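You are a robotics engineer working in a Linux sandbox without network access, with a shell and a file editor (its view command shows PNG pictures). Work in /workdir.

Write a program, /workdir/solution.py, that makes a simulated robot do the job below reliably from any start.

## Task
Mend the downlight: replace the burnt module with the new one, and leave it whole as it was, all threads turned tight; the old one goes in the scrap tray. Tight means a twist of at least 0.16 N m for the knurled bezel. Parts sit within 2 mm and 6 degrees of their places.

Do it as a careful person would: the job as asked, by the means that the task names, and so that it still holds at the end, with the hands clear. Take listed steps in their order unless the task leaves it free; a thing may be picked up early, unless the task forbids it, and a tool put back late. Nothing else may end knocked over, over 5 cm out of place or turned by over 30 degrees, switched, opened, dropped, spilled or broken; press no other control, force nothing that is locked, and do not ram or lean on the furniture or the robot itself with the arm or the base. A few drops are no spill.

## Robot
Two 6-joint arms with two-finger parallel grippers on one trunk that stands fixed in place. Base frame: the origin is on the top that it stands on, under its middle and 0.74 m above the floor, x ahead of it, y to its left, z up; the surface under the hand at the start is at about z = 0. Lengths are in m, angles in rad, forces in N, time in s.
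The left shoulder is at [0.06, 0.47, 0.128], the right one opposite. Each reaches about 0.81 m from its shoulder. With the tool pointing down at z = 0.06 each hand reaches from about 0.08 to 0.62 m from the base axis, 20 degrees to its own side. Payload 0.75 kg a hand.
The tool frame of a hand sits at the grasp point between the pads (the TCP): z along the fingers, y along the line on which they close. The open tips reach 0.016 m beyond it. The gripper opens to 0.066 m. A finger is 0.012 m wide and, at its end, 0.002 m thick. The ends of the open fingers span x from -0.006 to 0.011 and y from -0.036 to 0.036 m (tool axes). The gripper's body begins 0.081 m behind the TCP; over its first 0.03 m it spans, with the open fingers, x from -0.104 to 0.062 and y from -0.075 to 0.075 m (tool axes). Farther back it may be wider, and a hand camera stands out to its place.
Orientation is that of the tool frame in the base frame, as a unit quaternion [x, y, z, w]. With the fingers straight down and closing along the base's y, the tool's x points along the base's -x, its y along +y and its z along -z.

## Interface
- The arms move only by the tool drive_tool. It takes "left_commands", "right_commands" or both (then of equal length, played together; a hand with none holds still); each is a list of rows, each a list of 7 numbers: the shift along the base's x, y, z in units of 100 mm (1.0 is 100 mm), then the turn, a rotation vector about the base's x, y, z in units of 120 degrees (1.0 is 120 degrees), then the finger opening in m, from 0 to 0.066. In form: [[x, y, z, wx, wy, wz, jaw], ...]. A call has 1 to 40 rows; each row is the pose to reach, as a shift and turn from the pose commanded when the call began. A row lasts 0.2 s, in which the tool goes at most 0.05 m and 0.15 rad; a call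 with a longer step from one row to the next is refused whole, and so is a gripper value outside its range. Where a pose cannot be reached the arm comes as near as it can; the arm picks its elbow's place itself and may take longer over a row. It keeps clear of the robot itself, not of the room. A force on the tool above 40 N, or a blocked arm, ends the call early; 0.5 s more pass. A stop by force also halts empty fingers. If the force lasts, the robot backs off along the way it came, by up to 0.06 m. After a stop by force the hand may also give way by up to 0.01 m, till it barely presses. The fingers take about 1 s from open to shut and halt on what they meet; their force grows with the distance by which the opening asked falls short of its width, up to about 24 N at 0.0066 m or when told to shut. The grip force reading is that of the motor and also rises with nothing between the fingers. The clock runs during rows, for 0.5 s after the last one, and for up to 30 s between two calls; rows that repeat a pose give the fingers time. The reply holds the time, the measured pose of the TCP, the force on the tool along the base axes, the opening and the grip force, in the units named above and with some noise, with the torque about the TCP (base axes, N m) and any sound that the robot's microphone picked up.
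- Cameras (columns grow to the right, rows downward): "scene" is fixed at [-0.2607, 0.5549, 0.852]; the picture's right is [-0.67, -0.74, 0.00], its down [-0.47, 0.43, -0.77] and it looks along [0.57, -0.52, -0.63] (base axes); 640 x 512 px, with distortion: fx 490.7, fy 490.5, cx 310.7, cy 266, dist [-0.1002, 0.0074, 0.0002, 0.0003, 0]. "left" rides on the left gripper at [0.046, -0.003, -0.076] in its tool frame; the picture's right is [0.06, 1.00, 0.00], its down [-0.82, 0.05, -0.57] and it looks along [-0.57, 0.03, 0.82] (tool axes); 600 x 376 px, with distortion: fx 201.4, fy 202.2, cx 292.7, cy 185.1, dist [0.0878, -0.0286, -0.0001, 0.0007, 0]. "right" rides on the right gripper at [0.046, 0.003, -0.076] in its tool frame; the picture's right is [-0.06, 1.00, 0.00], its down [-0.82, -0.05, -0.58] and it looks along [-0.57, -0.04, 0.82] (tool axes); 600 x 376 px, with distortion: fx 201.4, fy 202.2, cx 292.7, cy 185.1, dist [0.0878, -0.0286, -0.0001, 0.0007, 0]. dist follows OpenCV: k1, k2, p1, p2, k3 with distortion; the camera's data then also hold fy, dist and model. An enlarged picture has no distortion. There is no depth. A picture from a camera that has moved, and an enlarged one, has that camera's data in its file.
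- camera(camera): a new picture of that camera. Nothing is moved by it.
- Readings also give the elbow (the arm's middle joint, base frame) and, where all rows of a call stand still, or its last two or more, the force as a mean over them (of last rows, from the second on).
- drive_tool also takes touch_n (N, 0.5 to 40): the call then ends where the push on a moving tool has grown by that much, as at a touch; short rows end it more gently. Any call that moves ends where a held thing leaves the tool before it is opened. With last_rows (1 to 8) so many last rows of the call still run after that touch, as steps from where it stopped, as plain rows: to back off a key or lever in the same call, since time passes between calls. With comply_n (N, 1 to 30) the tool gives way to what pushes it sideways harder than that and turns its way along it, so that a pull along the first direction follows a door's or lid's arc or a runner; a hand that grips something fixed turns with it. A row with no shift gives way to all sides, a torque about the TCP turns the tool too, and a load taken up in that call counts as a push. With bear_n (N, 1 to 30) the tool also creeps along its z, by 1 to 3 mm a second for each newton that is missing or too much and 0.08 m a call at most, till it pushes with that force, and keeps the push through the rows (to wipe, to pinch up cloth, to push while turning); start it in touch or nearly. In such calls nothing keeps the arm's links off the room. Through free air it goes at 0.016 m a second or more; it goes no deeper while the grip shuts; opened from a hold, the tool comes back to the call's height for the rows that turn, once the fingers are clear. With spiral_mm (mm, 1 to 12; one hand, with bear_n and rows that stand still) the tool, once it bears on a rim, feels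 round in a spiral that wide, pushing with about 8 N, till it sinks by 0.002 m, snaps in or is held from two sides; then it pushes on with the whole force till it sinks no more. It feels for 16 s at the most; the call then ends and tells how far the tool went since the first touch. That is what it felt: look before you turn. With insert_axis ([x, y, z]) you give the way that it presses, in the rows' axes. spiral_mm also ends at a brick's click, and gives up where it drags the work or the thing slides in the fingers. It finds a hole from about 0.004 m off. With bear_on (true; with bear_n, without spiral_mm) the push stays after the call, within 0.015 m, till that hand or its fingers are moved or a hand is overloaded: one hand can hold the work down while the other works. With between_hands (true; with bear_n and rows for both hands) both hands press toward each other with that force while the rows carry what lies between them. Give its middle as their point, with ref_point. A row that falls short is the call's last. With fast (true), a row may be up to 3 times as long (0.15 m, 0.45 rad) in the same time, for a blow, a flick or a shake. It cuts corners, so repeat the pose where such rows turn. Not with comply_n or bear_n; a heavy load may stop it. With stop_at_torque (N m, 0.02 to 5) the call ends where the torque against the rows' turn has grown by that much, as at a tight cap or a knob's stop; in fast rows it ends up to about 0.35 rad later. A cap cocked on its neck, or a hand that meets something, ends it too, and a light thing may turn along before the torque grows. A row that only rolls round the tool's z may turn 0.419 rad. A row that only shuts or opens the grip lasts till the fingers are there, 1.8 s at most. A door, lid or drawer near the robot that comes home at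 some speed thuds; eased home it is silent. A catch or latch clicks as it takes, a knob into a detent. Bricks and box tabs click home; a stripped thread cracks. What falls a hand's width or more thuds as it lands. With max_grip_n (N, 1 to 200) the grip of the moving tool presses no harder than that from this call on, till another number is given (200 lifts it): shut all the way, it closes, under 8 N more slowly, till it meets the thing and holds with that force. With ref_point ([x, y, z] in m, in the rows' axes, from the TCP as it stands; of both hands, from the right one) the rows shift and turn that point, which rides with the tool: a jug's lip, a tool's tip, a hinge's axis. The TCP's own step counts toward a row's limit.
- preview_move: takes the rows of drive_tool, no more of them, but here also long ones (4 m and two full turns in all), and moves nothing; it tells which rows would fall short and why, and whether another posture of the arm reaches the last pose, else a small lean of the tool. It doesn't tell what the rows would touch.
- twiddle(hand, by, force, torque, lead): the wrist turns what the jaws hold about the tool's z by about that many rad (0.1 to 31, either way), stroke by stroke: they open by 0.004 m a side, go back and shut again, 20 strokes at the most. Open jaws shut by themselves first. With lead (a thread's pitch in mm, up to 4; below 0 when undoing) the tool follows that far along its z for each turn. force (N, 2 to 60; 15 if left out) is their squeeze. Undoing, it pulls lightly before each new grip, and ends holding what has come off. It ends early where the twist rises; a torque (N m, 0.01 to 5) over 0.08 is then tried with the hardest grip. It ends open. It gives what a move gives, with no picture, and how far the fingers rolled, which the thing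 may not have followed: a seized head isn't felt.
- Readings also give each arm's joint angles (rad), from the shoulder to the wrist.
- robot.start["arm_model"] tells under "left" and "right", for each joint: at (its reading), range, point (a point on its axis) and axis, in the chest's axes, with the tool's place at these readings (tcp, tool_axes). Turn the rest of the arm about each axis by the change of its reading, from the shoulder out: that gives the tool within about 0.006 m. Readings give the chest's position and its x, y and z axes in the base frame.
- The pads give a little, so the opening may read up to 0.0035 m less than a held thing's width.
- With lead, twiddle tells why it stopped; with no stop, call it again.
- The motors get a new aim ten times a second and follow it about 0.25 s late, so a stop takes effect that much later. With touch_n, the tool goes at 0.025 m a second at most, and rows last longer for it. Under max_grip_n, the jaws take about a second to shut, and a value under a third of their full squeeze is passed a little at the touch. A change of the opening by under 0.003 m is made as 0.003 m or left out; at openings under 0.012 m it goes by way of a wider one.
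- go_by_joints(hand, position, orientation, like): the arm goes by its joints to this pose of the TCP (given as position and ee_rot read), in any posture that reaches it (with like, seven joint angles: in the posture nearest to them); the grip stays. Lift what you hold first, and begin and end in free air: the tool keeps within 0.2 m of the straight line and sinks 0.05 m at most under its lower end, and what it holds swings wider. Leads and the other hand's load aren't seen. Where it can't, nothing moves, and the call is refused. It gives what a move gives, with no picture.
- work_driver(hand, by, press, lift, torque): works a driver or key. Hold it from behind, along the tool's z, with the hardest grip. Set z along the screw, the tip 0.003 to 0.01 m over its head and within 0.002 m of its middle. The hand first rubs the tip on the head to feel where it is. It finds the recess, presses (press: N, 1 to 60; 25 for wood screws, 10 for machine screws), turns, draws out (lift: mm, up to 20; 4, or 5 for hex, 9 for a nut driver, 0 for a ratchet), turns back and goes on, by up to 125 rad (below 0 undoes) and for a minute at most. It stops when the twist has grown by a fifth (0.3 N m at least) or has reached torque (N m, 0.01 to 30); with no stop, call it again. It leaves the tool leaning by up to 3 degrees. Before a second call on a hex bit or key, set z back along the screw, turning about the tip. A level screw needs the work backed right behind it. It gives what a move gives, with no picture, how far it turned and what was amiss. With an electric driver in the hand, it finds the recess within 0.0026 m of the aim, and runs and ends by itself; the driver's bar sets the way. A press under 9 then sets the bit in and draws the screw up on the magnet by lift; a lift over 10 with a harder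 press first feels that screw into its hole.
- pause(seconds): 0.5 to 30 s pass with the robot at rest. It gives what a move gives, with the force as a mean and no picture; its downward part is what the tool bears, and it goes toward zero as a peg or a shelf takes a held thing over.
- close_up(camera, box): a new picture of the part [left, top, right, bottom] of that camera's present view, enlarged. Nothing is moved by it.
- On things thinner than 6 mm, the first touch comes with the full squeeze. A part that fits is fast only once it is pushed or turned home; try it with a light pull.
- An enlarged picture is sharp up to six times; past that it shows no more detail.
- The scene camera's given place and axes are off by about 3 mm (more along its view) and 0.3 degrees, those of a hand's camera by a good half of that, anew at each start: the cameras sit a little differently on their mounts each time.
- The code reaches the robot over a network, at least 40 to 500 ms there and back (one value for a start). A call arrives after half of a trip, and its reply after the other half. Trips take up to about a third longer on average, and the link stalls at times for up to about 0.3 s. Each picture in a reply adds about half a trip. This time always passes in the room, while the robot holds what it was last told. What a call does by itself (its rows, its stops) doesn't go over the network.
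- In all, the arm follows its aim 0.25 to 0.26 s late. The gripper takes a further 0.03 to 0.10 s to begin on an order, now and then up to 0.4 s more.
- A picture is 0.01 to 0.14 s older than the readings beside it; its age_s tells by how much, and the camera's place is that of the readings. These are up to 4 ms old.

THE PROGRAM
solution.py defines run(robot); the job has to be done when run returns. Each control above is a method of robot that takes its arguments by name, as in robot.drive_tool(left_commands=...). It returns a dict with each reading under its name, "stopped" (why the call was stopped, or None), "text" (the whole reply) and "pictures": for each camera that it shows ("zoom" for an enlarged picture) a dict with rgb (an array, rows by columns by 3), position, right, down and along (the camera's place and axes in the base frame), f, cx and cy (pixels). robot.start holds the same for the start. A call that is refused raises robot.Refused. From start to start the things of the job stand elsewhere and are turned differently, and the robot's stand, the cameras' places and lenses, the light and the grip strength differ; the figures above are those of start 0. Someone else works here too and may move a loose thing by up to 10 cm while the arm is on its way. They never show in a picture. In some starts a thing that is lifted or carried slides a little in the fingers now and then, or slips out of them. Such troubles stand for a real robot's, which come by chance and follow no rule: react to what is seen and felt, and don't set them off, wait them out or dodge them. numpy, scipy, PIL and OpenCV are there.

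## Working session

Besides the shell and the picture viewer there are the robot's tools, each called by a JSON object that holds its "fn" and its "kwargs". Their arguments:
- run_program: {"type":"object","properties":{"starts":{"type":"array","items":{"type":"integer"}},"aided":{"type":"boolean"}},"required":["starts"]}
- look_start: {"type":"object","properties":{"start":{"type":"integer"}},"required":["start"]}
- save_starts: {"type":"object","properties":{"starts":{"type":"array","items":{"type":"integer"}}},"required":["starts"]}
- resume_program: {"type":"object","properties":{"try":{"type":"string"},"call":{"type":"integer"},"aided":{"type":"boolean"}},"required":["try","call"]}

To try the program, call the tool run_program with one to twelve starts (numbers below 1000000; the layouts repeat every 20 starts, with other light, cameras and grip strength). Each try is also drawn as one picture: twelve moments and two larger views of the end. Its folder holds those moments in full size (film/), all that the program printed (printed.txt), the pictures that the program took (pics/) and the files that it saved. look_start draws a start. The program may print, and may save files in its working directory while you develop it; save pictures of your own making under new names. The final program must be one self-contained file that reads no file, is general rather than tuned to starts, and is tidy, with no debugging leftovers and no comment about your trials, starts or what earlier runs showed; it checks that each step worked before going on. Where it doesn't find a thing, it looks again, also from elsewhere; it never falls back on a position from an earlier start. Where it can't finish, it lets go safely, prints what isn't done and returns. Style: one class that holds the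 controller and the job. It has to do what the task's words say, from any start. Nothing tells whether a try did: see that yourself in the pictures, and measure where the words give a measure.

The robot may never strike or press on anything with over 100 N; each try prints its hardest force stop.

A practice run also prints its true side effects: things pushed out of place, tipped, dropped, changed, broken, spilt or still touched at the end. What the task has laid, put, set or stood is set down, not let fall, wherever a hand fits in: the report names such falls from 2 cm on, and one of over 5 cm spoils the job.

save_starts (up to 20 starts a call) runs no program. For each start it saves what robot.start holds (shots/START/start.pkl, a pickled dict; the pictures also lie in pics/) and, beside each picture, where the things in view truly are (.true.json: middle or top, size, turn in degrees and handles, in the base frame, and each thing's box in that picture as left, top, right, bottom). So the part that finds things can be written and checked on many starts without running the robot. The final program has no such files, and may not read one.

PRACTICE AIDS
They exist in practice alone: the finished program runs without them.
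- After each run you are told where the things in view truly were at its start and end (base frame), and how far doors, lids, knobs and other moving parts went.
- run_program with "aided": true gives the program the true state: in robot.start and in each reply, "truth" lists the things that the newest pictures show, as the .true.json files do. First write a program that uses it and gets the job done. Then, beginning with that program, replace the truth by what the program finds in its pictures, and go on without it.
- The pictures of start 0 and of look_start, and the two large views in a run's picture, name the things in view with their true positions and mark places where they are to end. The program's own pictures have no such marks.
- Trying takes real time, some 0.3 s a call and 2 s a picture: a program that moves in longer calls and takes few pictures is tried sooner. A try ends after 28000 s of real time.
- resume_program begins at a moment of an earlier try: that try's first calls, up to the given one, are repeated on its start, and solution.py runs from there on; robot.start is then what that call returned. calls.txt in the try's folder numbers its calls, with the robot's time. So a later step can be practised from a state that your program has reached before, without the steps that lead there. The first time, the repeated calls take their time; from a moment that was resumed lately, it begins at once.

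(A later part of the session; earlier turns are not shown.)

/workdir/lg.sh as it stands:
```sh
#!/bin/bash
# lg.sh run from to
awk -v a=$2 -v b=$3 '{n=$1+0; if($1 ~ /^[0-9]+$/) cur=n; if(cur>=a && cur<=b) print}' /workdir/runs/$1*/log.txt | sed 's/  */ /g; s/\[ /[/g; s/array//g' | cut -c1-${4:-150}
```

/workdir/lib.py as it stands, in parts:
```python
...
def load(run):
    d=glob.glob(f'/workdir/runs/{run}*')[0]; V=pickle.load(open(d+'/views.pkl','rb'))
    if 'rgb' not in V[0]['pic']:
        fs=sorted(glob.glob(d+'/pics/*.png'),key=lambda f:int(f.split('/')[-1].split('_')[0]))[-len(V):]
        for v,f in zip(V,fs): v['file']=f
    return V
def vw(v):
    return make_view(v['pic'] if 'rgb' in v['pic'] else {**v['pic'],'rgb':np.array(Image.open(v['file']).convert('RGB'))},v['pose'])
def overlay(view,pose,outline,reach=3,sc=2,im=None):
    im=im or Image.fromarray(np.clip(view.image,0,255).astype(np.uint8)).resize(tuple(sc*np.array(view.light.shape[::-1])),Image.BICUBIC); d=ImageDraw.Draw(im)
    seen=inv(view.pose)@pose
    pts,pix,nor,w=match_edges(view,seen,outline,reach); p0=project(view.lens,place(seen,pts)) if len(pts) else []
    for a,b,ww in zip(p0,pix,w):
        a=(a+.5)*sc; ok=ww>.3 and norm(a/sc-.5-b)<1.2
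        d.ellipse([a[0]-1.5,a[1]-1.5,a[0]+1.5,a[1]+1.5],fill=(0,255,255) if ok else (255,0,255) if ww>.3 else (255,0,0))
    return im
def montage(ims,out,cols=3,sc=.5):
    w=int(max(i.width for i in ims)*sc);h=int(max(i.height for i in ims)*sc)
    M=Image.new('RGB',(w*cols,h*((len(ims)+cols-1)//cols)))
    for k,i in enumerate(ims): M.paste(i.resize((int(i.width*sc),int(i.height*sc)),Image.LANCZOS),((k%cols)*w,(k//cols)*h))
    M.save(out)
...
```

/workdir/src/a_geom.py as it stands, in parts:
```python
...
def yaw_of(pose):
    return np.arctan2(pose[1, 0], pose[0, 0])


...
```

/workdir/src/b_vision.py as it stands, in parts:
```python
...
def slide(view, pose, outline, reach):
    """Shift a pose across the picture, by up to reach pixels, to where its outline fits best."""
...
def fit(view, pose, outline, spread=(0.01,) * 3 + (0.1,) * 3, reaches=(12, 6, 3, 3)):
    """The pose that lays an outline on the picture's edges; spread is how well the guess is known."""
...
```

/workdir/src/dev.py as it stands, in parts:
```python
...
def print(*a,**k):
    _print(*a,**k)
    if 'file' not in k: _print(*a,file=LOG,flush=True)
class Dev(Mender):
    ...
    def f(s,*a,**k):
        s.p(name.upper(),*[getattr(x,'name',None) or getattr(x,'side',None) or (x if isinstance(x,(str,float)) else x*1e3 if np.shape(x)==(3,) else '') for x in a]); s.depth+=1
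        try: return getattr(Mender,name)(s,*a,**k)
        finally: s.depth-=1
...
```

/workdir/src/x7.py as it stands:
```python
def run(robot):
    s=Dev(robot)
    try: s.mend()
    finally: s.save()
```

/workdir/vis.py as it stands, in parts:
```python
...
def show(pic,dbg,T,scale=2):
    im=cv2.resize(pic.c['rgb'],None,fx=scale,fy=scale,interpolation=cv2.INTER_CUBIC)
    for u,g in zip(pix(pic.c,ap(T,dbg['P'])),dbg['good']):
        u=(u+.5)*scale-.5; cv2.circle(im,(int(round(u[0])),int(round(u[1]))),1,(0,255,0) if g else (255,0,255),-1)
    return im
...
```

{"fn": "run_program", "kwargs": {"starts": [42,43,44,45,46,47,48,49,50,51,52,53]}}

```text
start 42: the program ran to its end; ended at 453 s after 345 calls; force stops 0; side effects: none; picture: runs/028_start42/film.png
truly, at the start (base frame, m): new module middle [0.09, -0.259, 0.008], turned 104.0 degrees; frosted lens middle [0.267, -0.1, 0.091], turned -90.0 degrees; knurled bezel middle [0.267, -0.1, 0.074], turned -90.0 degrees; scrap tray top [0.257, 0.185, 0.004], turned -87.0 degrees; scrap tray middle [0.257, 0.185, 0.018], turned -87.0 degrees; leaflet middle [0.481, -0.191, 0.133], turned -99.0 degrees
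truly, at the end (base frame, m): frosted lens middle [0.267, -0.1, 0.091], turned -90.0 degrees; knurled bezel middle [0.267, -0.1, 0.075], turned 93.0 degrees; burnt module middle [0.256, 0.188, 0.012], turned -62.0 degrees; scrap tray top [0.257, 0.185, 0.004], turned -87.0 degrees; scrap tray middle [0.257, 0.185, 0.018], turned -87.0 degrees; leaflet middle [0.481, -0.191, 0.133], turned -99.0 degrees; screw holder middle [0.167, 0.76, 0.008], turned -90.0 degrees
The bezel is down and holds a twist of over 0.24 N m.
The downlight is mended.

start 43: the program ran to its end; ended at 592 s after 415 calls; force stops 0; side effects: none; picture: runs/028_start43/film.png
truly, at the start (base frame, m): new module middle [0.25, -0.169, 0.008], turned 38.0 degrees; frosted lens middle [0.317, -0.05, 0.091], turned -90.0 degrees; knurled bezel middle [0.317, -0.05, 0.074], turned -90.0 degrees; scrap tray top [0.307, 0.235, 0.004], turned -87.0 degrees; leaflet middle [0.507, -0.187, 0.133], turned -92.0 degrees; scrap tray middle [0.307, 0.235, 0.018], turned -87.0 degrees
truly, at the end (base frame, m): round reflector middle [0.316, -0.05, 0.08], turned -94.0 degrees; frosted lens middle [0.316, -0.05, 0.09], turned -94.0 degrees; knurled bezel middle [0.317, -0.05, 0.074], turned 113.0 degrees; burnt module middle [0.307, 0.234, 0.012], turned -35.0 degrees; scrap tray top [0.307, 0.234, 0.004], turned -87.0 degrees; scrap tray middle [0.307, 0.234, 0.018], turned -87.0 degrees; leaflet middle [0.507, -0.187, 0.133], turned -92.0 degrees
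The bezel is down and holds a twist of over 0.24 N m.
The downlight is mended.

start 44: the program ran to its end; ended at 430 s after 337 calls; force stops 0; side effects: none; picture: runs/028_start44/film.png
truly, at the start (base frame, m): new module middle [0.181, -0.297, 0.008], turned -129.0 degrees; frosted lens middle [0.317, -0.05, 0.091], turned -90.0 degrees; knurled bezel middle [0.317, -0.05, 0.074], turned -90.0 degrees; scrap tray top [0.307, 0.235, 0.004], turned -87.0 degrees; leaflet middle [0.499, -0.163, 0.133], turned -81.0 degrees; scrap tray middle [0.307, 0.235, 0.018], turned -87.0 degrees
truly, at the end (base frame, m): frosted lens middle [0.317, -0.05, 0.091], turned -91.0 degrees; knurled bezel middle [0.317, -0.05, 0.075], turned 58.0 degrees; burnt module middle [0.307, 0.234, 0.012], turned -51.0 degrees; scrap tray top [0.307, 0.235, 0.004], turned -87.0 degrees; scrap tray middle [0.307, 0.235, 0.018], turned -87.0 degrees; leaflet middle [0.499, -0.163, 0.133], turned -81.0 degrees
The bezel is down and holds a twist of over 0.25 N m.
The downlight is mended.

start 45: the program ran to its end; ended at 441 s after 335 calls; force stops 0; side effects: wr bezel is still touched; picture: runs/028_start45/film.png
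truly, at the start (base frame, m): new module middle [0.289, -0.261, 0.008], turned -173.0 degrees; frosted lens middle [0.317, -0.1, 0.091], turned -90.0 degrees; knurled bezel middle [0.317, -0.1, 0.074], turned -90.0 degrees; scrap tray top [0.307, 0.185, 0.004], turned -87.0 degrees; scrap tray middle [0.307, 0.185, 0.018], turned -87.0 degrees; leaflet middle [0.565, -0.047, 0.133], turned -89.0 degrees
truly, at the end (base frame, m): new module middle [0.366, -0.09, 0.023], turned -65.0 degrees; round reflector middle [0.395, -0.092, 0.013], turned -80.0 degrees; frosted lens middle [0.438, -0.091, 0.007], turned -78.0 degrees; knurled bezel middle [0.196, -0.046, 0.038], turned 143.0 degrees; burnt module middle [0.309, 0.181, 0.012], turned -45.0 degrees; scrap tray top [0.307, 0.185, 0.004], turned -87.0 degrees; scrap tray middle [0.307, 0.185, 0.018], turned -87.0 degrees; leaflet middle [0.565, -0.047, 0.133], turned -89.0 degrees; screw holder middle [0.217, 0.76, 0.008], turned -90.0 degrees
Trying to put back the bezel: the bezel is not in the hand as it should be.
Trying to put back the bezel: the bezel is not in the hand as it should be.
Trying to put back the bezel: the bezel is not in the hand as it should be.
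Trying to put back the bezel: the bezel is not in the hand as it should be.
Trying to put back the bezel: the bezel is not in the hand as it should be.
Trying to put back the bezel: the bezel is not in the hand as it should be.
Trying to take the hands away: the bezel is not in the hand as it should be.
Trying to take the hands away: the bezel is not in the hand as it should be.
Trying to take the hands away: the bezel is not in the hand as it should be.
Trying to take the hands away: the bezel is not in the hand as it should be.
Trying to take the hands away: the bezel is not in the hand as it should be.
Trying to take the hands away: the bezel is not in the hand as it should be.
Not done: put back the bezel; tighten the bezel.

start 46: the program ran to its end; ended at 762 s after 547 calls; force stops 0; side effects: none; picture: runs/028_start46/film.png
truly, at the start (base frame, m): new module middle [0.221, -0.226, 0.008], turned -113.0 degrees; frosted lens middle [0.267, -0.05, 0.091], turned -90.0 degrees; knurled bezel middle [0.267, -0.05, 0.074], turned -90.0 degrees; scrap tray top [0.257, 0.235, 0.004], turned -87.0 degrees; leaflet middle [0.472, -0.168, 0.133], turned -86.0 degrees; scrap tray middle [0.257, 0.235, 0.018], turned -87.0 degrees
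truly, at the end (base frame, m): new module middle [0.267, -0.05, 0.068], turned -90.0 degrees; round reflector middle [0.268, -0.05, 0.08], turned -91.0 degrees; frosted lens middle [0.268, -0.05, 0.091], turned -91.0 degrees; knurled bezel middle [0.109, -0.155, 0.029], turned 103.0 degrees; burnt module middle [0.253, 0.234, 0.012], turned -60.0 degrees; scrap tray top [0.255, 0.233, 0.004], turned -86.0 degrees; scrap tray middle [0.255, 0.233, 0.018], turned -86.0 degrees; leaflet middle [0.472, -0.168, 0.133], turned -86.0 degrees; screw holder middle [0.167, 0.81, 0.008], turned -90.0 degrees
Trying to take off the bezel: stopped in row 6 (right hand): the held thing left the tool; the commanded pose is now the measured one.
Trying to take off the bezel: the bezel is not on the lamp.
Trying to take off the bezel: the bezel is nowhere to be seen.
Trying to take off the bezel: the bezel is nowhere to be seen.
Trying to scrap the burnt module: the fingers missed the burnt module.
Trying to put back the bezel: the bezel is nowhere to be seen.
Trying to put back the bezel: the bezel is nowhere to be seen.
Trying to put back the bezel: the bezel is nowhere to be seen.
Trying to put back the bezel: the bezel is nowhere to be seen.
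Trying to put back the bezel: the bezel is nowhere to be seen.
Trying to put back the bezel: the bezel is nowhere to be seen.
Not done: put back the bezel; tighten the bezel.

start 47: the program ran to its end; ended at 403 s after 356 calls; force stops 0; side effects: none; picture: runs/028_start47/film.png
truly, at the start (base frame, m): new module middle [0.389, -0.279, 0.008], turned -111.0 degrees; frosted lens middle [0.367, -0.15, 0.091], turned -90.0 degrees; knurled bezel middle [0.367, -0.15, 0.074], turned -90.0 degrees; scrap tray top [0.357, 0.135, 0.004], turned -87.0 degrees; leaflet middle [0.575, -0.173, 0.133], turned -85.0 degrees; screw holder middle [0.267, 0.71, 0.008], turned -90.0 degrees; scrap tray middle [0.357, 0.135, 0.018], turned -87.0 degrees
truly, at the end (base frame, m): round reflector middle [0.367, -0.15, 0.08], turned -90.0 degrees; frosted lens middle [0.367, -0.151, 0.091], turned -90.0 degrees; knurled bezel middle [0.367, -0.15, 0.075], turned 118.0 degrees; burnt module middle [0.359, 0.136, 0.012], turned -61.0 degrees; scrap tray top [0.357, 0.135, 0.004], turned -87.0 degrees; scrap tray middle [0.357, 0.135, 0.018], turned -87.0 degrees
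The bezel is down and holds a twist of over 0.25 N m.
The downlight is mended.

start 48: the program ran to its end; ended at 414 s after 353 calls; force stops 0; side effects: none; picture: runs/028_start48/film.png
truly, at the start (base frame, m): new module middle [0.429, -0.338, 0.008], turned 5.0 degrees; frosted lens middle [0.367, -0.1, 0.091], turned -90.0 degrees; knurled bezel middle [0.367, -0.1, 0.074], turned -90.0 degrees; scrap tray top [0.357, 0.185, 0.004], turned -87.0 degrees; scrap tray middle [0.357, 0.185, 0.018], turned -87.0 degrees; leaflet middle [0.576, -0.007, 0.133], turned -81.0 degrees
truly, at the end (base frame, m): frosted lens middle [0.368, -0.099, 0.09], turned -87.0 degrees; knurled bezel middle [0.367, -0.1, 0.075], turned 109.0 degrees; burnt module middle [0.358, 0.184, 0.012], turned -54.0 degrees; scrap tray top [0.357, 0.185, 0.004], turned -87.0 degrees; screw holder middle [0.267, 0.76, 0.008], turned -90.0 degrees; scrap tray middle [0.357, 0.185, 0.018], turned -87.0 degrees
The bezel is down and holds a twist of over 0.24 N m.
The downlight is mended.

start 49: the program ran to its end; ended at 462 s after 390 calls; force stops 0; side effects: none; picture: runs/028_start49/film.png
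truly, at the start (base frame, m): new module middle [0.338, -0.245, 0.008], turned -26.0 degrees; frosted lens middle [0.367, -0.05, 0.091], turned -90.0 degrees; knurled bezel middle [0.367, -0.05, 0.074], turned -90.0 degrees; scrap tray top [0.357, 0.235, 0.004], turned -87.0 degrees; scrap tray middle [0.357, 0.235, 0.018], turned -87.0 degrees; leaflet middle [0.582, -0.035, 0.133], turned -80.0 degrees
truly, at the end (base frame, m): frosted lens middle [0.367, -0.049, 0.091], turned -91.0 degrees; knurled bezel middle [0.367, -0.05, 0.075], turned 103.0 degrees; burnt module middle [0.358, 0.234, 0.012], turned -29.0 degrees; scrap tray top [0.357, 0.235, 0.004], turned -87.0 degrees; scrap tray middle [0.357, 0.235, 0.018], turned -87.0 degrees; screw holder middle [0.267, 0.81, 0.008], turned -90.0 degrees
Trying to take off the bezel: stopped in row 9 (right hand): the held thing left the tool; the commanded pose is now the measured one.
Trying to take off the bezel: the bezel is not on the lamp.
The bezel is down and holds a twist of over 0.28 N m.
The downlight is mended.

start 50: the program ran to its end; ended at 371 s after 318 calls; force stops 0; side effects: none; picture: runs/028_start50/film.png
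truly, at the start (base frame, m): new module middle [0.252, -0.057, 0.008], turned 109.0 degrees; frosted lens middle [0.317, 0.05, 0.091], turned -90.0 degrees; knurled bezel middle [0.317, 0.05, 0.074], turned -90.0 degrees; scrap tray top [0.307, 0.335, 0.004], turned -87.0 degrees; leaflet middle [0.491, -0.053, 0.133], turned -92.0 degrees; scrap tray middle [0.307, 0.335, 0.018], turned -87.0 degrees
truly, at the end (base frame, m): new module middle [0.317, 0.05, 0.068], turned 90.0 degrees; frosted lens middle [0.318, 0.049, 0.091], turned -90.0 degrees; knurled bezel middle [0.317, 0.05, 0.075], turned 112.0 degrees; burnt module middle [0.305, 0.335, 0.012], turned -59.0 degrees; scrap tray top [0.307, 0.335, 0.004], turned -87.0 degrees; scrap tray middle [0.307, 0.335, 0.018], turned -87.0 degrees
The bezel is down and holds a twist of over 0.24 N m.
The downlight is mended.

start 51: the program ran to its end; ended at 378 s after 328 calls; force stops 0; side effects: none; picture: runs/028_start51/film.png
truly, at the start (base frame, m): new module middle [0.138, -0.063, 0.008], turned 101.0 degrees; frosted lens middle [0.317, 0.0, 0.091], turned -90.0 degrees; knurled bezel middle [0.317, 0.0, 0.074], turned -90.0 degrees; scrap tray top [0.307, 0.285, 0.004], turned -87.0 degrees; leaflet middle [0.517, -0.141, 0.133], turned -84.0 degrees; scrap tray middle [0.307, 0.285, 0.018], turned -87.0 degrees
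truly, at the end (base frame, m): new module middle [0.317, 0.0, 0.067], turned 90.0 degrees; round reflector middle [0.317, -0.001, 0.08], turned -90.0 degrees; frosted lens middle [0.317, 0.0, 0.09], turned -89.0 degrees; knurled bezel middle [0.317, 0.0, 0.074], turned 105.0 degrees; burnt module middle [0.306, 0.285, 0.012], turned -65.0 degrees; scrap tray top [0.307, 0.285, 0.004], turned -87.0 degrees; scrap tray middle [0.307, 0.285, 0.018], turned -87.0 degrees
The bezel is down and holds a twist of over 0.25 N m.
The downlight is mended.

start 52: the program ran to its end; ended at 389 s after 190 calls; force stops 0; side effects: none; picture: runs/028_start52/film.png
truly, at the start (base frame, m): new module middle [0.142, -0.062, 0.008], turned -130.0 degrees; frosted lens middle [0.367, 0.0, 0.091], turned -90.0 degrees; knurled bezel middle [0.367, 0.0, 0.074], turned -90.0 degrees; scrap tray top [0.357, 0.285, 0.004], turned -87.0 degrees; scrap tray middle [0.357, 0.285, 0.018], turned -87.0 degrees; leaflet middle [0.618, 0.061, 0.133], turned -93.0 degrees
truly, at the end (base frame, m): new module middle [0.142, -0.062, 0.008], turned -130.0 degrees; frosted lens middle [0.367, 0.0, 0.091], turned -90.0 degrees; knurled bezel middle [0.367, 0.0, 0.074], turned -90.0 degrees; scrap tray top [0.357, 0.285, 0.004], turned -87.0 degrees; scrap tray middle [0.357, 0.285, 0.018], turned -87.0 degrees
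Trying to calibrate the arm: the hand's camera does not make out the jig.
Trying to calibrate the arm: the hand's camera does not make out the jig.
Trying to calibrate the arm: the hand's camera does not make out the jig.
Trying to calibrate the arm: the hand's camera does not make out the jig.
Trying to calibrate the arm: the hand's camera does not make out the jig.
Trying to calibrate the arm: the hand's camera does not make out the jig.
Not done: calibrate the arm; unscrew the bezel; take off the bezel; take off the lens and the reflector; scrap the burnt module; fit the new module; put back the reflector and the lens; put back the bezel; tighten the bezel.

start 53: the program ran to its end; ended at 491 s after 426 calls; force stops 0; side effects: none; picture: runs/028_start53/film.png
truly, at the start (base frame, m): new module middle [0.404, -0.097, 0.008], turned -46.0 degrees; frosted lens middle [0.367, 0.0, 0.091], turned -90.0 degrees; knurled bezel middle [0.367, 0.0, 0.074], turned -90.0 degrees; scrap tray top [0.357, 0.285, 0.004], turned -87.0 degrees; scrap tray middle [0.357, 0.285, 0.018], turned -87.0 degrees; leaflet middle [0.594, 0.043, 0.133], turned -99.0 degrees
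truly, at the end (base frame, m): round reflector middle [0.367, -0.001, 0.08], turned -91.0 degrees; frosted lens middle [0.367, 0.0, 0.091], turned -90.0 degrees; knurled bezel middle [0.367, 0.0, 0.075], turned 157.0 degrees; burnt module middle [0.355, 0.288, 0.012], turned -66.0 degrees; scrap tray top [0.357, 0.284, 0.004], turned -87.0 degrees; scrap tray middle [0.357, 0.284, 0.018], turned -87.0 degrees
Trying to unscrew the bezel: the hand does not get to its place.
The bezel is down and holds a twist of over 0.25 N m.
The downlight is mended.
```

```bash
cd /workdir; ./lg.sh 028_start45 285 312 160 | grep -v ' \. ' | head -40; ./lg.sh 028_start46 78 92 160; ./lg.sh 028_start49 80 98 160 | head -24; ./lg.sh 028_start52 0 22 160
```

```text
285 388 travel err [-0.7 -1.2 0. ] r [-2.2 -2.5 141.5] tilt [-0.2 -0.2] q6 -0.02 F [-0.2, 1.1, -1.0] M [-0.02, -0.02, -0.03] w 0.0557
286 388 inspect bezel None
287 388 inspect bezel None
Trying to put back the bezel: the bezel is not in the hand as it should be.
287 388 RECOVER
289 392 travel err [0.6 -0.8 0.1] r [-1.5 -3.5 155.9] tilt [0.1 -0.2] q6 -0.02 F [-0.4, 1.0, -1.5] M [0.04, -0.03, -0.03] w 0.0557
289 392 BRING bezel lamp
289 392 SEAT right
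290 393 travel err [0.9 -0.4 1.2] r [-0.6 -1.7 142.7] tilt [-0.3 -0. ] q6 -0.02 F [0.1, -0.7, -0.2] M [-0.06, 0.0, 0.04] w 0.0557
291 393 inspect bezel None
292 393 inspect bezel None
Trying to put back the bezel: the bezel is not in the hand as it should be.
292 393 MARK s9 call 292
292 393 WITHDRAW
292 393 REST left
293 393 SET_DOWN right [180. -130. 0.]
294 397 travel err [2.9 3.6 42.6] r [-124.2 -32. 83.1] tilt [-0. -0.5] q6 -0.04 F [0.9, 2.9, -0.2] M [-0.03, -0.02, -0.06] w 0.0557
295 398 travel err [1.1 4. 9. ] r [-125.9 -31.4 49.5] tilt [-0.6 -1.3] q6 -0.02 F [0.9, -3.8, 15.4] M [-0.18, 0.01, -0.03] w 0.0553
296 398 inspect bezel None
297 398 inspect bezel None
Trying to take the hands away: the bezel is not in the hand as it should be.
297 398 RECOVER
299 402 travel err [-2.2 -3.3 -8.3] r [-128.1 -34.5 56. ] tilt [0.2 -0.1] q6 -0.02 F [-0.3, -0.5, -2.4] M [0.05, -0.02, 0.02] w 0.0554
299 402 WITHDRAW
299 402 REST left
300 402 SET_DOWN right [170. -200. 0.]
301 404 travel err [-0.4 0.3 0.3] r [-128.5 -34.3 79.7] tilt [0.2 -0.1] q6 -0.01 F [0.0, 0.7, -2.7] M [0.02, -0.07, -0.01] w 0.0554
302 406 travel err [1.9 -0.8 9.1] r [-135.2 -106.3 49.6] tilt [-0.5 -0.3] q6 -0.05 F [0.5, 2.6, 0.5] M [0.04, 0.05, 0.02] w 0.0554
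303 407 travel err [4.2 3.3 8.2] r [-132.8 -102. 48.8] tilt [-0.8 -1.5] q6 -0.03 F [1.8, -4.8, 18.7] M [-0.16, -0.09, 0.01] w 0.0555
304 407 inspect bezel None
305 407 inspect bezel None
Trying to take the hands away: the bezel is not in the hand as it should be.
305 407 RECOVER
307 411 travel err [-5.5 -3.8 -9.7] r [-138.6 -105.4 53.6] tilt [-0. 0.1] q6 -0.02 F [0.9, 0.9, -3.2] M [0.02, -0.01, 0.03] w 0.0554
307 411 WITHDRAW
307 411 REST left
308 411 SET_DOWN right [180. -60. 0.]
309 414 travel err [1.2 -2. 37.9] r [-126. 32.2 78.3] tilt [0.5 0.7] q6 -0.02 F [-1.3, -2.1, -0.8] M [-0.01, -0.04, 0.02] w 0.0554
310 415 travel err [0.8 3.6 7. ] r [-126.2 38. 47.5] tilt [-0.4 -0.8] q6 -0.02 F [-1.1, -2.3, 10.4] M [-0.17, 0.09, 0.03] w 0.0555
311 415 inspect bezel None
 78 136 . 4.0 r [0.2 0.6 65. ] tilt [0.6 1.3] q6 0.02 F [-0.7, -0.9, -1.7] M [0.0, -0.05, -0.02] w 0.0561
 79 137 . 4.0 r [0.8 1.3 66.9] tilt [-0. 0.1] q6 0.02 F [1.7, 3.6, -1.2] M [-0.05, 0.02, 0.05] w 0.0561
 80 138 . 4.0 r [-0.7 -1.8 68.8] tilt [0.4 0.9] q6 0.03 F [0.3, -0.7, -3.9] M [0.04, 0.01, 0.07] w 0.0561
 81 139 . 4.0 r [-0.4 -1.4 72.8] tilt [0.4 0.9] q6 0.03 F [0.9, -0.7, -2.5] M [0.03, -0.02, 0.02] w 0.0561
 82 140 . 4.0 r [0. -0.2 77.4] tilt [0.3 0.6] q6 0.03 F [0.1, 0.8, -2.2] M [-0.08, 0.05, 0.06] w 0.0561
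 83 141 . 4.0 r [-0.5 0.4 81.4] tilt [0.4 0.4] q6 0.03 F [1.0, 0.2, -2.2] M [-0.02, 0.03, -0.04] w 0.0561
 84 142 . 4.0 r [-0.5 0.9 85.1] tilt [0.2 0.2] q6 0.02 F [0.3, 0.2, -3.4] M [0.01, -0.03, -0.02] w 0.0561
 85 143 . 4.0 r [0.2 0.9 89.2] tilt [0.2 0.2] q6 0.02 F [0.1, -0.1, -3.0] M [0.06, -0.03, -0.04] w 0.0561
 86 144 . 4.0 r [-0.1 0. 93.2] tilt [0.1 0.2] q6 0.02 F [0.4, 0.0, -2.3] M [0.01, -0.02, -0.02] w 0.0561
 87 144 . 4.0 r [0.2 0.3 97.7] tilt [0.1 0.2] q6 0.02 F [-0.7, 0.1, -3.2] M [0.02, -0.03, -0.03] w 0.0561
 88 145 . 4.0 r [0. 0.6 101.1] tilt [0.2 0.2] q6 0.02 F [-0.9, -0.3, -2.9] M [-0.01, 0.01, 0.03] w 0.0561
 89 146 . 1.9 r [-0.2 -0.2 103. ] tilt [0.2 0.2] q6 0.02 F [0.1, 1.0, -3.6] M [0.02, -0.02, 0.02] w 0.0561
 90 146 SET_DOWN right [170. -130. 0.]
 91 148 travel err [0.1 0.3 -0.2] r [0.2 -1.3 137. ] tilt [0.2 0.2] q6 0.02 F [0.2, 0.4, -2.8] M [0.07, -0.01, 0.0] w 0.0561
 92 150 >> ['stopped in row 6 (right hand): the held thing left the tool; the commanded pose is now the measured one']
Trying to take off the bezel: stopped in row 6 (right hand): the held thing left the tool; the commanded pose is now the measured one.
 92 150 RECOVER
 80 128 . 4.0 r [-0.8 -1.3 60. ] tilt [1.1 1.1] q6 0.02 F [-1.5, -2.1, -2.9] M [0.04, 0.0, -0.01] w 0.0553
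 81 129 . 4.0 r [0.7 -0.3 62.2] tilt [0.4 0.4] q6 0.01 F [3.3, 4.8, 0.2] M [-0.03, 0.03, -0.03] w 0.0553
 82 130 . 4.0 r [-1. -2.2 64.3] tilt [0.8 0.8] q6 0.01 F [-0.3, -0.6, -3.1] M [-0.02, -0.02, 0.01] w 0.0553
 83 130 . 4.0 r [-0.8 -2. 70.4] tilt [0.8 0.8] q6 0.01 F [0.2, -0.3, -2.9] M [0.06, 0.02, 0.04] w 0.0553
 84 131 . 4.0 r [1.3 0.8 76.7] tilt [-0.2 -0. ] q6 0.01 F [2.9, 5.2, 0.5] M [-0.02, 0.0, 0.03] w 0.0553
 85 132 . 4.0 r [-1.4 -1.2 79.5] tilt [-0.2 -0. ] q6 0.01 F [3.2, 3.6, -0.6] M [0.01, 0.03, 0.05] w 0.0553
 86 133 . 4.0 r [-1.2 -0.9 82.7] tilt [-0.2 -0. ] q6 0.01 F [-1.7, -1.9, -2.5] M [0.04, -0.01, -0.01] w 0.0553
 87 134 . 4.0 r [-0.5 0.1 87.1] tilt [-0.2 -0. ] q6 0.02 F [-2.4, -2.5, -0.9] M [0.04, -0.01, -0.04] w 0.0553
 88 134 . 4.0 r [-1.3 -1.1 89.7] tilt [0. 0.3] q6 0.02 F [-1.7, -0.8, -2.5] M [0.05, -0.02, -0.01] w 0.0553
 89 135 . 4.0 r [-0.4 -1.1 92.9] tilt [0.1 0.4] q6 0.01 F [-1.1, 0.3, -2.5] M [-0.01, -0.04, -0.04] w 0.0553
 90 136 . 4.0 r [0.6 -0.9 97.8] tilt [0.1 0.4] q6 0.01 F [-1.1, -0.9, -2.4] M [0.02, -0.03, -0.02] w 0.0553
 91 137 . 4.0 r [1.2 -0.3 103.3] tilt [0.1 0.4] q6 0.01 F [0.6, 0.0, -2.0] M [0.02, 0.0, 0.02] w 0.0553
 92 137 SET_DOWN right [290. -170. 0.]
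 93 138 travel err [-0.7 0.7 0.4] r [0.7 -0.1 136.8] tilt [0.2 0.4] q6 0.01 F [0.6, 0.2, -2.7] M [-0.09, 0.01, 0.02] w 0.0553
 94 141 >> ['stopped in row 9 (right hand): the held thing left the tool; the commanded pose is now the measured one']
Trying to take off the bezel: stopped in row 9 (right hand): the held thing left the tool; the commanded pose is now the measured one.
 94 141 RECOVER
 95 142 LET_GO right
 96 144 grip r [-67.3 -117.8 76.2] tilt [9.5 12.1] q6 0.02 F [0.6, -0.7, -0.6] M [0.0, 0.02, 0.07] w 0.0659
 96 144 CREEP right 0.008
 97 145 . 8.0 r [-67.7 -118.4 81. ] tilt [8.8 11.1] q6 0.03 F [0.6, -0.5, -2.0] M [0.03, 0.0, 0.02] w 0.0659
 98 146 . 8.0 r [-67. -117. 88.6] tilt [9.5 12.1] q6 0.03 F [2.1, 1.8, -1.0] M [-0.04, 0.02, 0.02] w 0.0659
 0 0 SURVEY
 0 0 FIND lamp
 1 0 spy lamp ('scene', 'left', 'right') (([374.67, -5.33]), 0)
 2 0 REST right
 3 6 travel err [-2.9 -0.5 4.7] r [-107.5 -465.1 264.7] tilt [0.5 0.1] q6 -0.01 F [2.5, -0.2, 1.2] M [0.04, -0.02, -0.05] w 0.0659
 3 6 FIND scrap tray
 4 6 spy scrap tray ('scene', 'left', 'right') (([360., 285.]), 0)
 4 6 FIND new module
 5 6 spy new module ('scene', 'left', 'right') (([148.62, -68.28]), 0)
 5 6 MARK s1 call 5
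 5 6 CALIBRATE
 6 14 travel err [-0.1 1.7 -2.1] l [-11.2 18.4 167.9] tilt [6. -9.1] q6 0.00 F [-2.8, 4.0, -1.2] M [0.02, 0.02, 0.04] w 0.0659
 7 14 correct True share 0.54 n 137 [-14.37 -2.25 -11.84 -19.67 -47.87 -10.16]
 8 15 travel err [-0.7 0.8 -3.8] l [-0.9 0.9 121.1] tilt [8.7 -13.5] q6 0.03 F [2.9, -4.5, 0.8] M [0.0, 0.02, 0.02] w 0.0659
 9 15 correct True share 0.50 n 121 [2.76 -0.94 2.49 -3.17 0.36 1.98]
 10 19 travel err [0. -2.5 2.1] l [-69.2 11.6 142.1] tilt [22. -4.4] q6 -1.11 F [1.7, -4.3, 0.6] M [0.0, 0.01, -0.05] w 0.0659
 12 19 correct False share 1.00 n 343 [0. -0. -0. -0. -0. -0.]
 13 26 travel err [1.2 0.5 3.9] l [15.4 69.7 143.9] tilt [-4.3 -21.9] q6 1.16 F [-2.8, 2.5, -0.5] M [-0.04, -0.02, 0.04] w 0.0659
 15 26 correct False share 0.74 n 215 [-0. 0. 0. 0. 0. -0.]
 16 29 travel err [-1.5 -0.1 -1. ] l [-1.5 0. 124. ] tilt [-0.1 0.4] q6 2.03 F [-3.7, 5.3, -1.0] M [-0.03, 0.03, 0.07] w 0.0659
 18 29 correct False share 0.73 n 245 [0. 0. 0. -0. -0. -0.]
 19 38 travel err [-0.1 -1.5 -5.5] l [0. -1.4 119.5] tilt [0.3 0.3] q6 -1.97 F [2.9, -4.5, 0.9] M [0.0, 0.01, -0.04] w 0.0659
 20 38 correct False share 0.97 n 241 [0. 0. 0. -0. 0. -0.]
 21 38 correct False share 0.97 n 284 [0. 0. 0. 0. 0. 0.]
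 22 43 travel err [-1.5 2.4 -0.6] l [-1.6 2.5 124.4] tilt [-0.5 0.3] q6 0.03 F [-0.1, 0.3, -1.2] M [-0.06, 0.01, 0.02] w 0.0659
```

```bash
cd /workdir; ./lg.sh 028_start45 250 286 160 | grep -v ' \. ' | head -40; grep -n "inspect bezel" runs/028_start45/log.txt | head -12 | sed 's/  */ /g' | cut -c1-120; python - <<'E'
from lib import *
ims=[]
for run,ns in(('028_start45',None),('028_start52',(7,9)),('028_start46',None)):
    V=load(run)
    if run.endswith('45'): k=[i for i,v in enumerate(V) if v.get('part')=='bezel' and v['found'] is None][0]; sel=V[k-1:k+1]
    elif ns: sel=[v for v in V if v['n'] in ns]
    else: sel=[v for v in V if v['tag']=='scene' and v['n']>92][1:2]+[v for v in V if v['tag']=='right' and v['n']>92][2:3]
    for v in sel:
        im=Image.open(v['file']).convert('RGB'); ImageDraw.Draw(im).text((3,3),f"{run} {v['n']} {v['tag']}",fill=(255,0,255)); ims.append(im)
montage(ims,'mine/show.png',3,.8)
E
```

```text
251 352 travel err [0.1 0. -0.4] r [0.4 1.9 119.3] tilt [7.7 12.1] q6 -0.02 F [0.6, -0.1, -2.2] M [0.03, -0.01, -0.02] w 0.0591
252 352 inspect lens with its reflector share 0.99 n 316 at [-0.48 -0.24 71.06] tilt [0.05 -0.17] yaw 89.9 d [-0.48 -0.24 0.06]
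252 352 MARK s8 call 252
252 352 BRING bezel lamp
252 352 REST left
252 352 TAKE_FROM_BENCH right bezel
252 352 APPROACH right bezel
253 354 travel err [3.3 1.3 2.8] r [-123.2 -32. 76.3] tilt [4.9 13.6] q6 -0.03 F [-0.2, 2.9, -0.2] M [-0.05, 0.04, -0.02] w 0.066
254 354 inspect bezel share 0.98 n 235 at [-127.61 -33.66 -0.15] tilt [0.12 0.25] yaw 103.4 d [-1.05 -0.25 -0.15]
254 354 correct True share 0.98 n 235 [0.02 -0.02 -0. 0. -0.19 0. ]
254 354 GRASP right bezel 1.2361451119926699
255 356 travel err [1.2 -0.4 -1. ] r [-126.5 -34. 62.5] tilt [4.5 13.4] q6 -0.03 F [0.0, -0.1, 0.8] M [-0.06, -0.02, 0.04] w 0.066
255 356 CREEP right 0.007
260 361 SETTLE right 0.001
261 362 grip r [-127.6 -35. 26.3] tilt [4.7 13.1] q6 -0.01 F [-0.8, -1.5, 3.9] M [0.13, 0.09, 0.02] w 0.0553
262 362 inspect bezel share 0.70 n 167 at [-127.26 -33.95 0.02] tilt [-0.01 0.29] yaw 103.4 d [0.34 -0.27 0.02]
263 364 travel err [-0.2 2.1 -1. ] r [-128.7 -33.3 45.5] tilt [0.4 0.2] q6 -0.02 F [0.0, 0.3, -2.8] M [0.02, 0.0, -0.02] w 0.0561
263 364 SEAT right
264 365 travel err [0.3 -1.6 0.7] r [-128.3 -34.9 79.9] tilt [0.2 0. ] q6 -0.01 F [-0.1, -0.2, -2.9] M [0.0, -0.02, 0.08] w 0.0557
265 368 travel err [3.1 -4.5 -1.5] r [1.6 -6. 140. ] tilt [0.2 0.8] q6 -0.02 F [-0.6, -2.5, -0.8] M [0.01, -0.03, 0.0] w 0.0557
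266 368 inspect bezel None
267 368 inspect bezel None
Trying to put back the bezel: the bezel is not in the hand as it should be.
267 368 RECOVER
269 372 travel err [-0.8 -0.5 -0.5] r [1.4 -6.4 154.8] tilt [0.2 1. ] q6 -0.02 F [-0.1, -0.1, -2.1] M [0.02, -0.01, -0.02] w 0.0557
269 372 BRING bezel lamp
269 372 SEAT right
270 373 travel err [-3.1 3.3 0.4] r [-4.7 2.1 141.9] tilt [0.1 -0.3] q6 -0.00 F [0.2, -0.7, 0.5] M [-0.05, 0.02, 0.01] w 0.0557
271 373 inspect bezel None
272 373 inspect bezel None
Trying to put back the bezel: the bezel is not in the hand as it should be.
272 373 RECOVER
274 377 travel err [0.1 1.5 -0.1] r [-4.9 3.3 155.8] tilt [0.4 -0.3] q6 0.00 F [1.0, 0.8, -2.5] M [0.04, 0.0, 0.02] w 0.0557
274 377 BRING bezel lamp
274 377 SEAT right
275 378 travel err [-0.6 -0.3 1.4] r [-2.1 -1.6 142.9] tilt [-0. -0.4] q6 -0.02 F [0.4, 1.0, 0.7] M [-0.04, 0.02, -0.03] w 0.0557
276 378 inspect bezel None
277 378 inspect bezel None
Trying to put back the bezel: the bezel is not in the hand as it should be.
277 378 RECOVER
43: 32 69 inspect bezel share 0.75 n 181 at [ 0.01 -0.25 50.07] tilt [0.06 0.18] yaw 89.9 d [ 0.01 -0.25 0.57]
55: 42 88 inspect bezel share 0.77 n 185 at [-0.3 -0.08 51.46] tilt [0.1 0.17] yaw 89.9 d [-0.3 -0.08 0.39]
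67: 52 107 inspect bezel share 0.80 n 193 at [-0.22 -0.31 52.76] tilt [0.02 0.23] yaw 89.9 d [-0.22 -0.31 0.3 ]
77: 60 124 inspect bezel share 0.78 n 187 at [-0.45 0.01 53.18] tilt [0.15 0.23] yaw 89.9 d [-0.45 0.01 -0.58]
91: 68 132 inspect bezel share 0.83 n 200 at [-0.15 0.18 53.2 ] tilt [0.11 0.2 ] yaw 89.9 d [-0.15 0.18 0.2 ]
121: 94 160 inspect bezel share 0.72 n 173 at [-127.79 -35.76 8.42] tilt [1.54 3.69] yaw 103.6 d [-0.45 -1.71 -5.09]
124: 97 162 inspect bezel share 0.72 n 173 at [-125.96 -34.49 14.64] tilt [-0.17 0.1 ] yaw 103.3 d [-0.74 -0.29 -0.03]
357:254 354 inspect bezel share 0.98 n 235 at [-127.61 -33.66 -0.15] tilt [0.12 0.25] yaw 103.4 d [-1.05 -0.25 -0.15]
369:262 362 inspect bezel share 0.70 n 167 at [-127.26 -33.95 0.02] tilt [-0.01 0.29] yaw 103.4 d [ 0.34 -0.27 0.02]
374:266 368 inspect bezel None
375:267 368 inspect bezel None
382:271 373 inspect bezel None
```

View /workdir/mine/show.png

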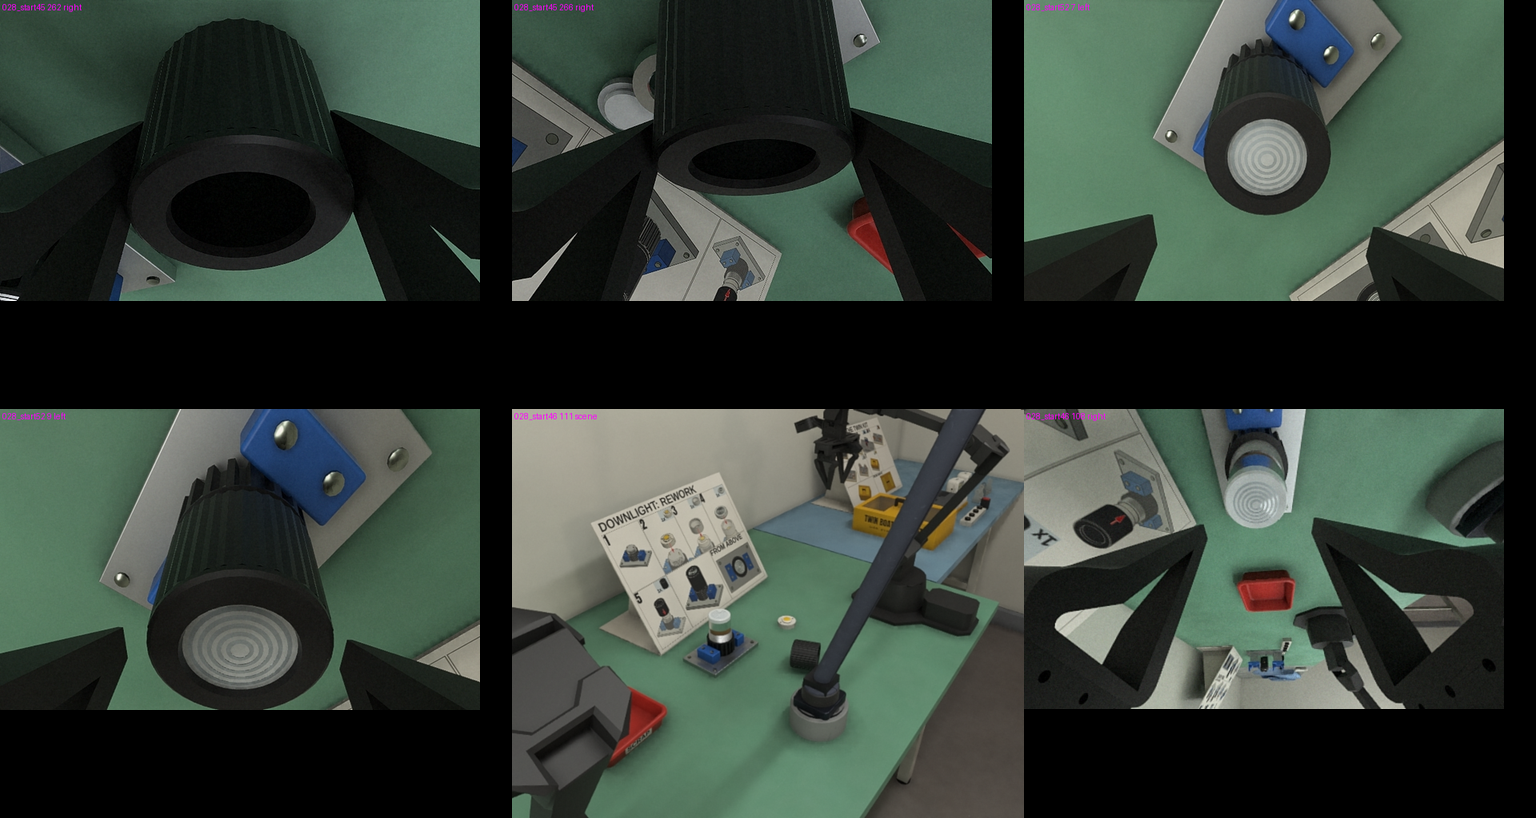

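```bash
cd /workdir; ls runs/028_start45/film runs/027_start30/film | head -40; python - <<'E'
from lib import *
ims=[]
V=load('028_start45'); print([(v['n'],v['tag']) for v in V[-22:]])
for v in V:
    if v['n'] in (271,296,311): ims.append(Image.open(v['file']).convert('RGB'))
V=load('028_start52')
for v in V:
    if v['n']==7:
        view=vw(v); pose=slide(view,v['jig'],lamp_outline,70); f=fit(view,pose,lamp_outline,reaches=(20,12,6,3,3)); ims.append(overlay(view,pose,lamp_outline,sc=1)); ims.append(overlay(view,f.pose,lamp_outline,sc=1)); print(np.degrees(yaw_of(v['jig'])))
    if v['n']==2: ims.append(overlay(vw(v),v['jig'] if v['jig'] is not None else V[3]['jig'],lamp_outline,sc=1))
montage(ims,'mine/show.png',3,.8)
E
```

```text
runs/027_start30/film:
00_0s.png
01_13s.png
02_49s.png
03_76s.png
04_106s.png
05_137s.png
06_181s.png
07_222s.png
08_285s.png
09_353s.png
10_438s.png
11_526s.png

runs/028_start45/film:
00_0s.png
01_12s.png
02_46s.png
03_84s.png
04_110s.png
05_142s.png
06_172s.png
07_211s.png
08_259s.png
09_360s.png
10_411s.png
11_441s.png
[(286, 'right'), (287, 'right'), (291, 'right'), (292, 'right'), (293, 'scene'), (296, 'right'), (297, 'right'), (300, 'scene'), (304, 'right'), (305, 'right'), (308, 'scene'), (311, 'right'), (312, 'right'), (315, 'scene'), (319, 'right'), (320, 'right'), (323, 'scene'), (327, 'right'), (328, 'right'), (331, 'scene'), (334, 'right'), (335, 'right')]
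0.17560758983315777
```

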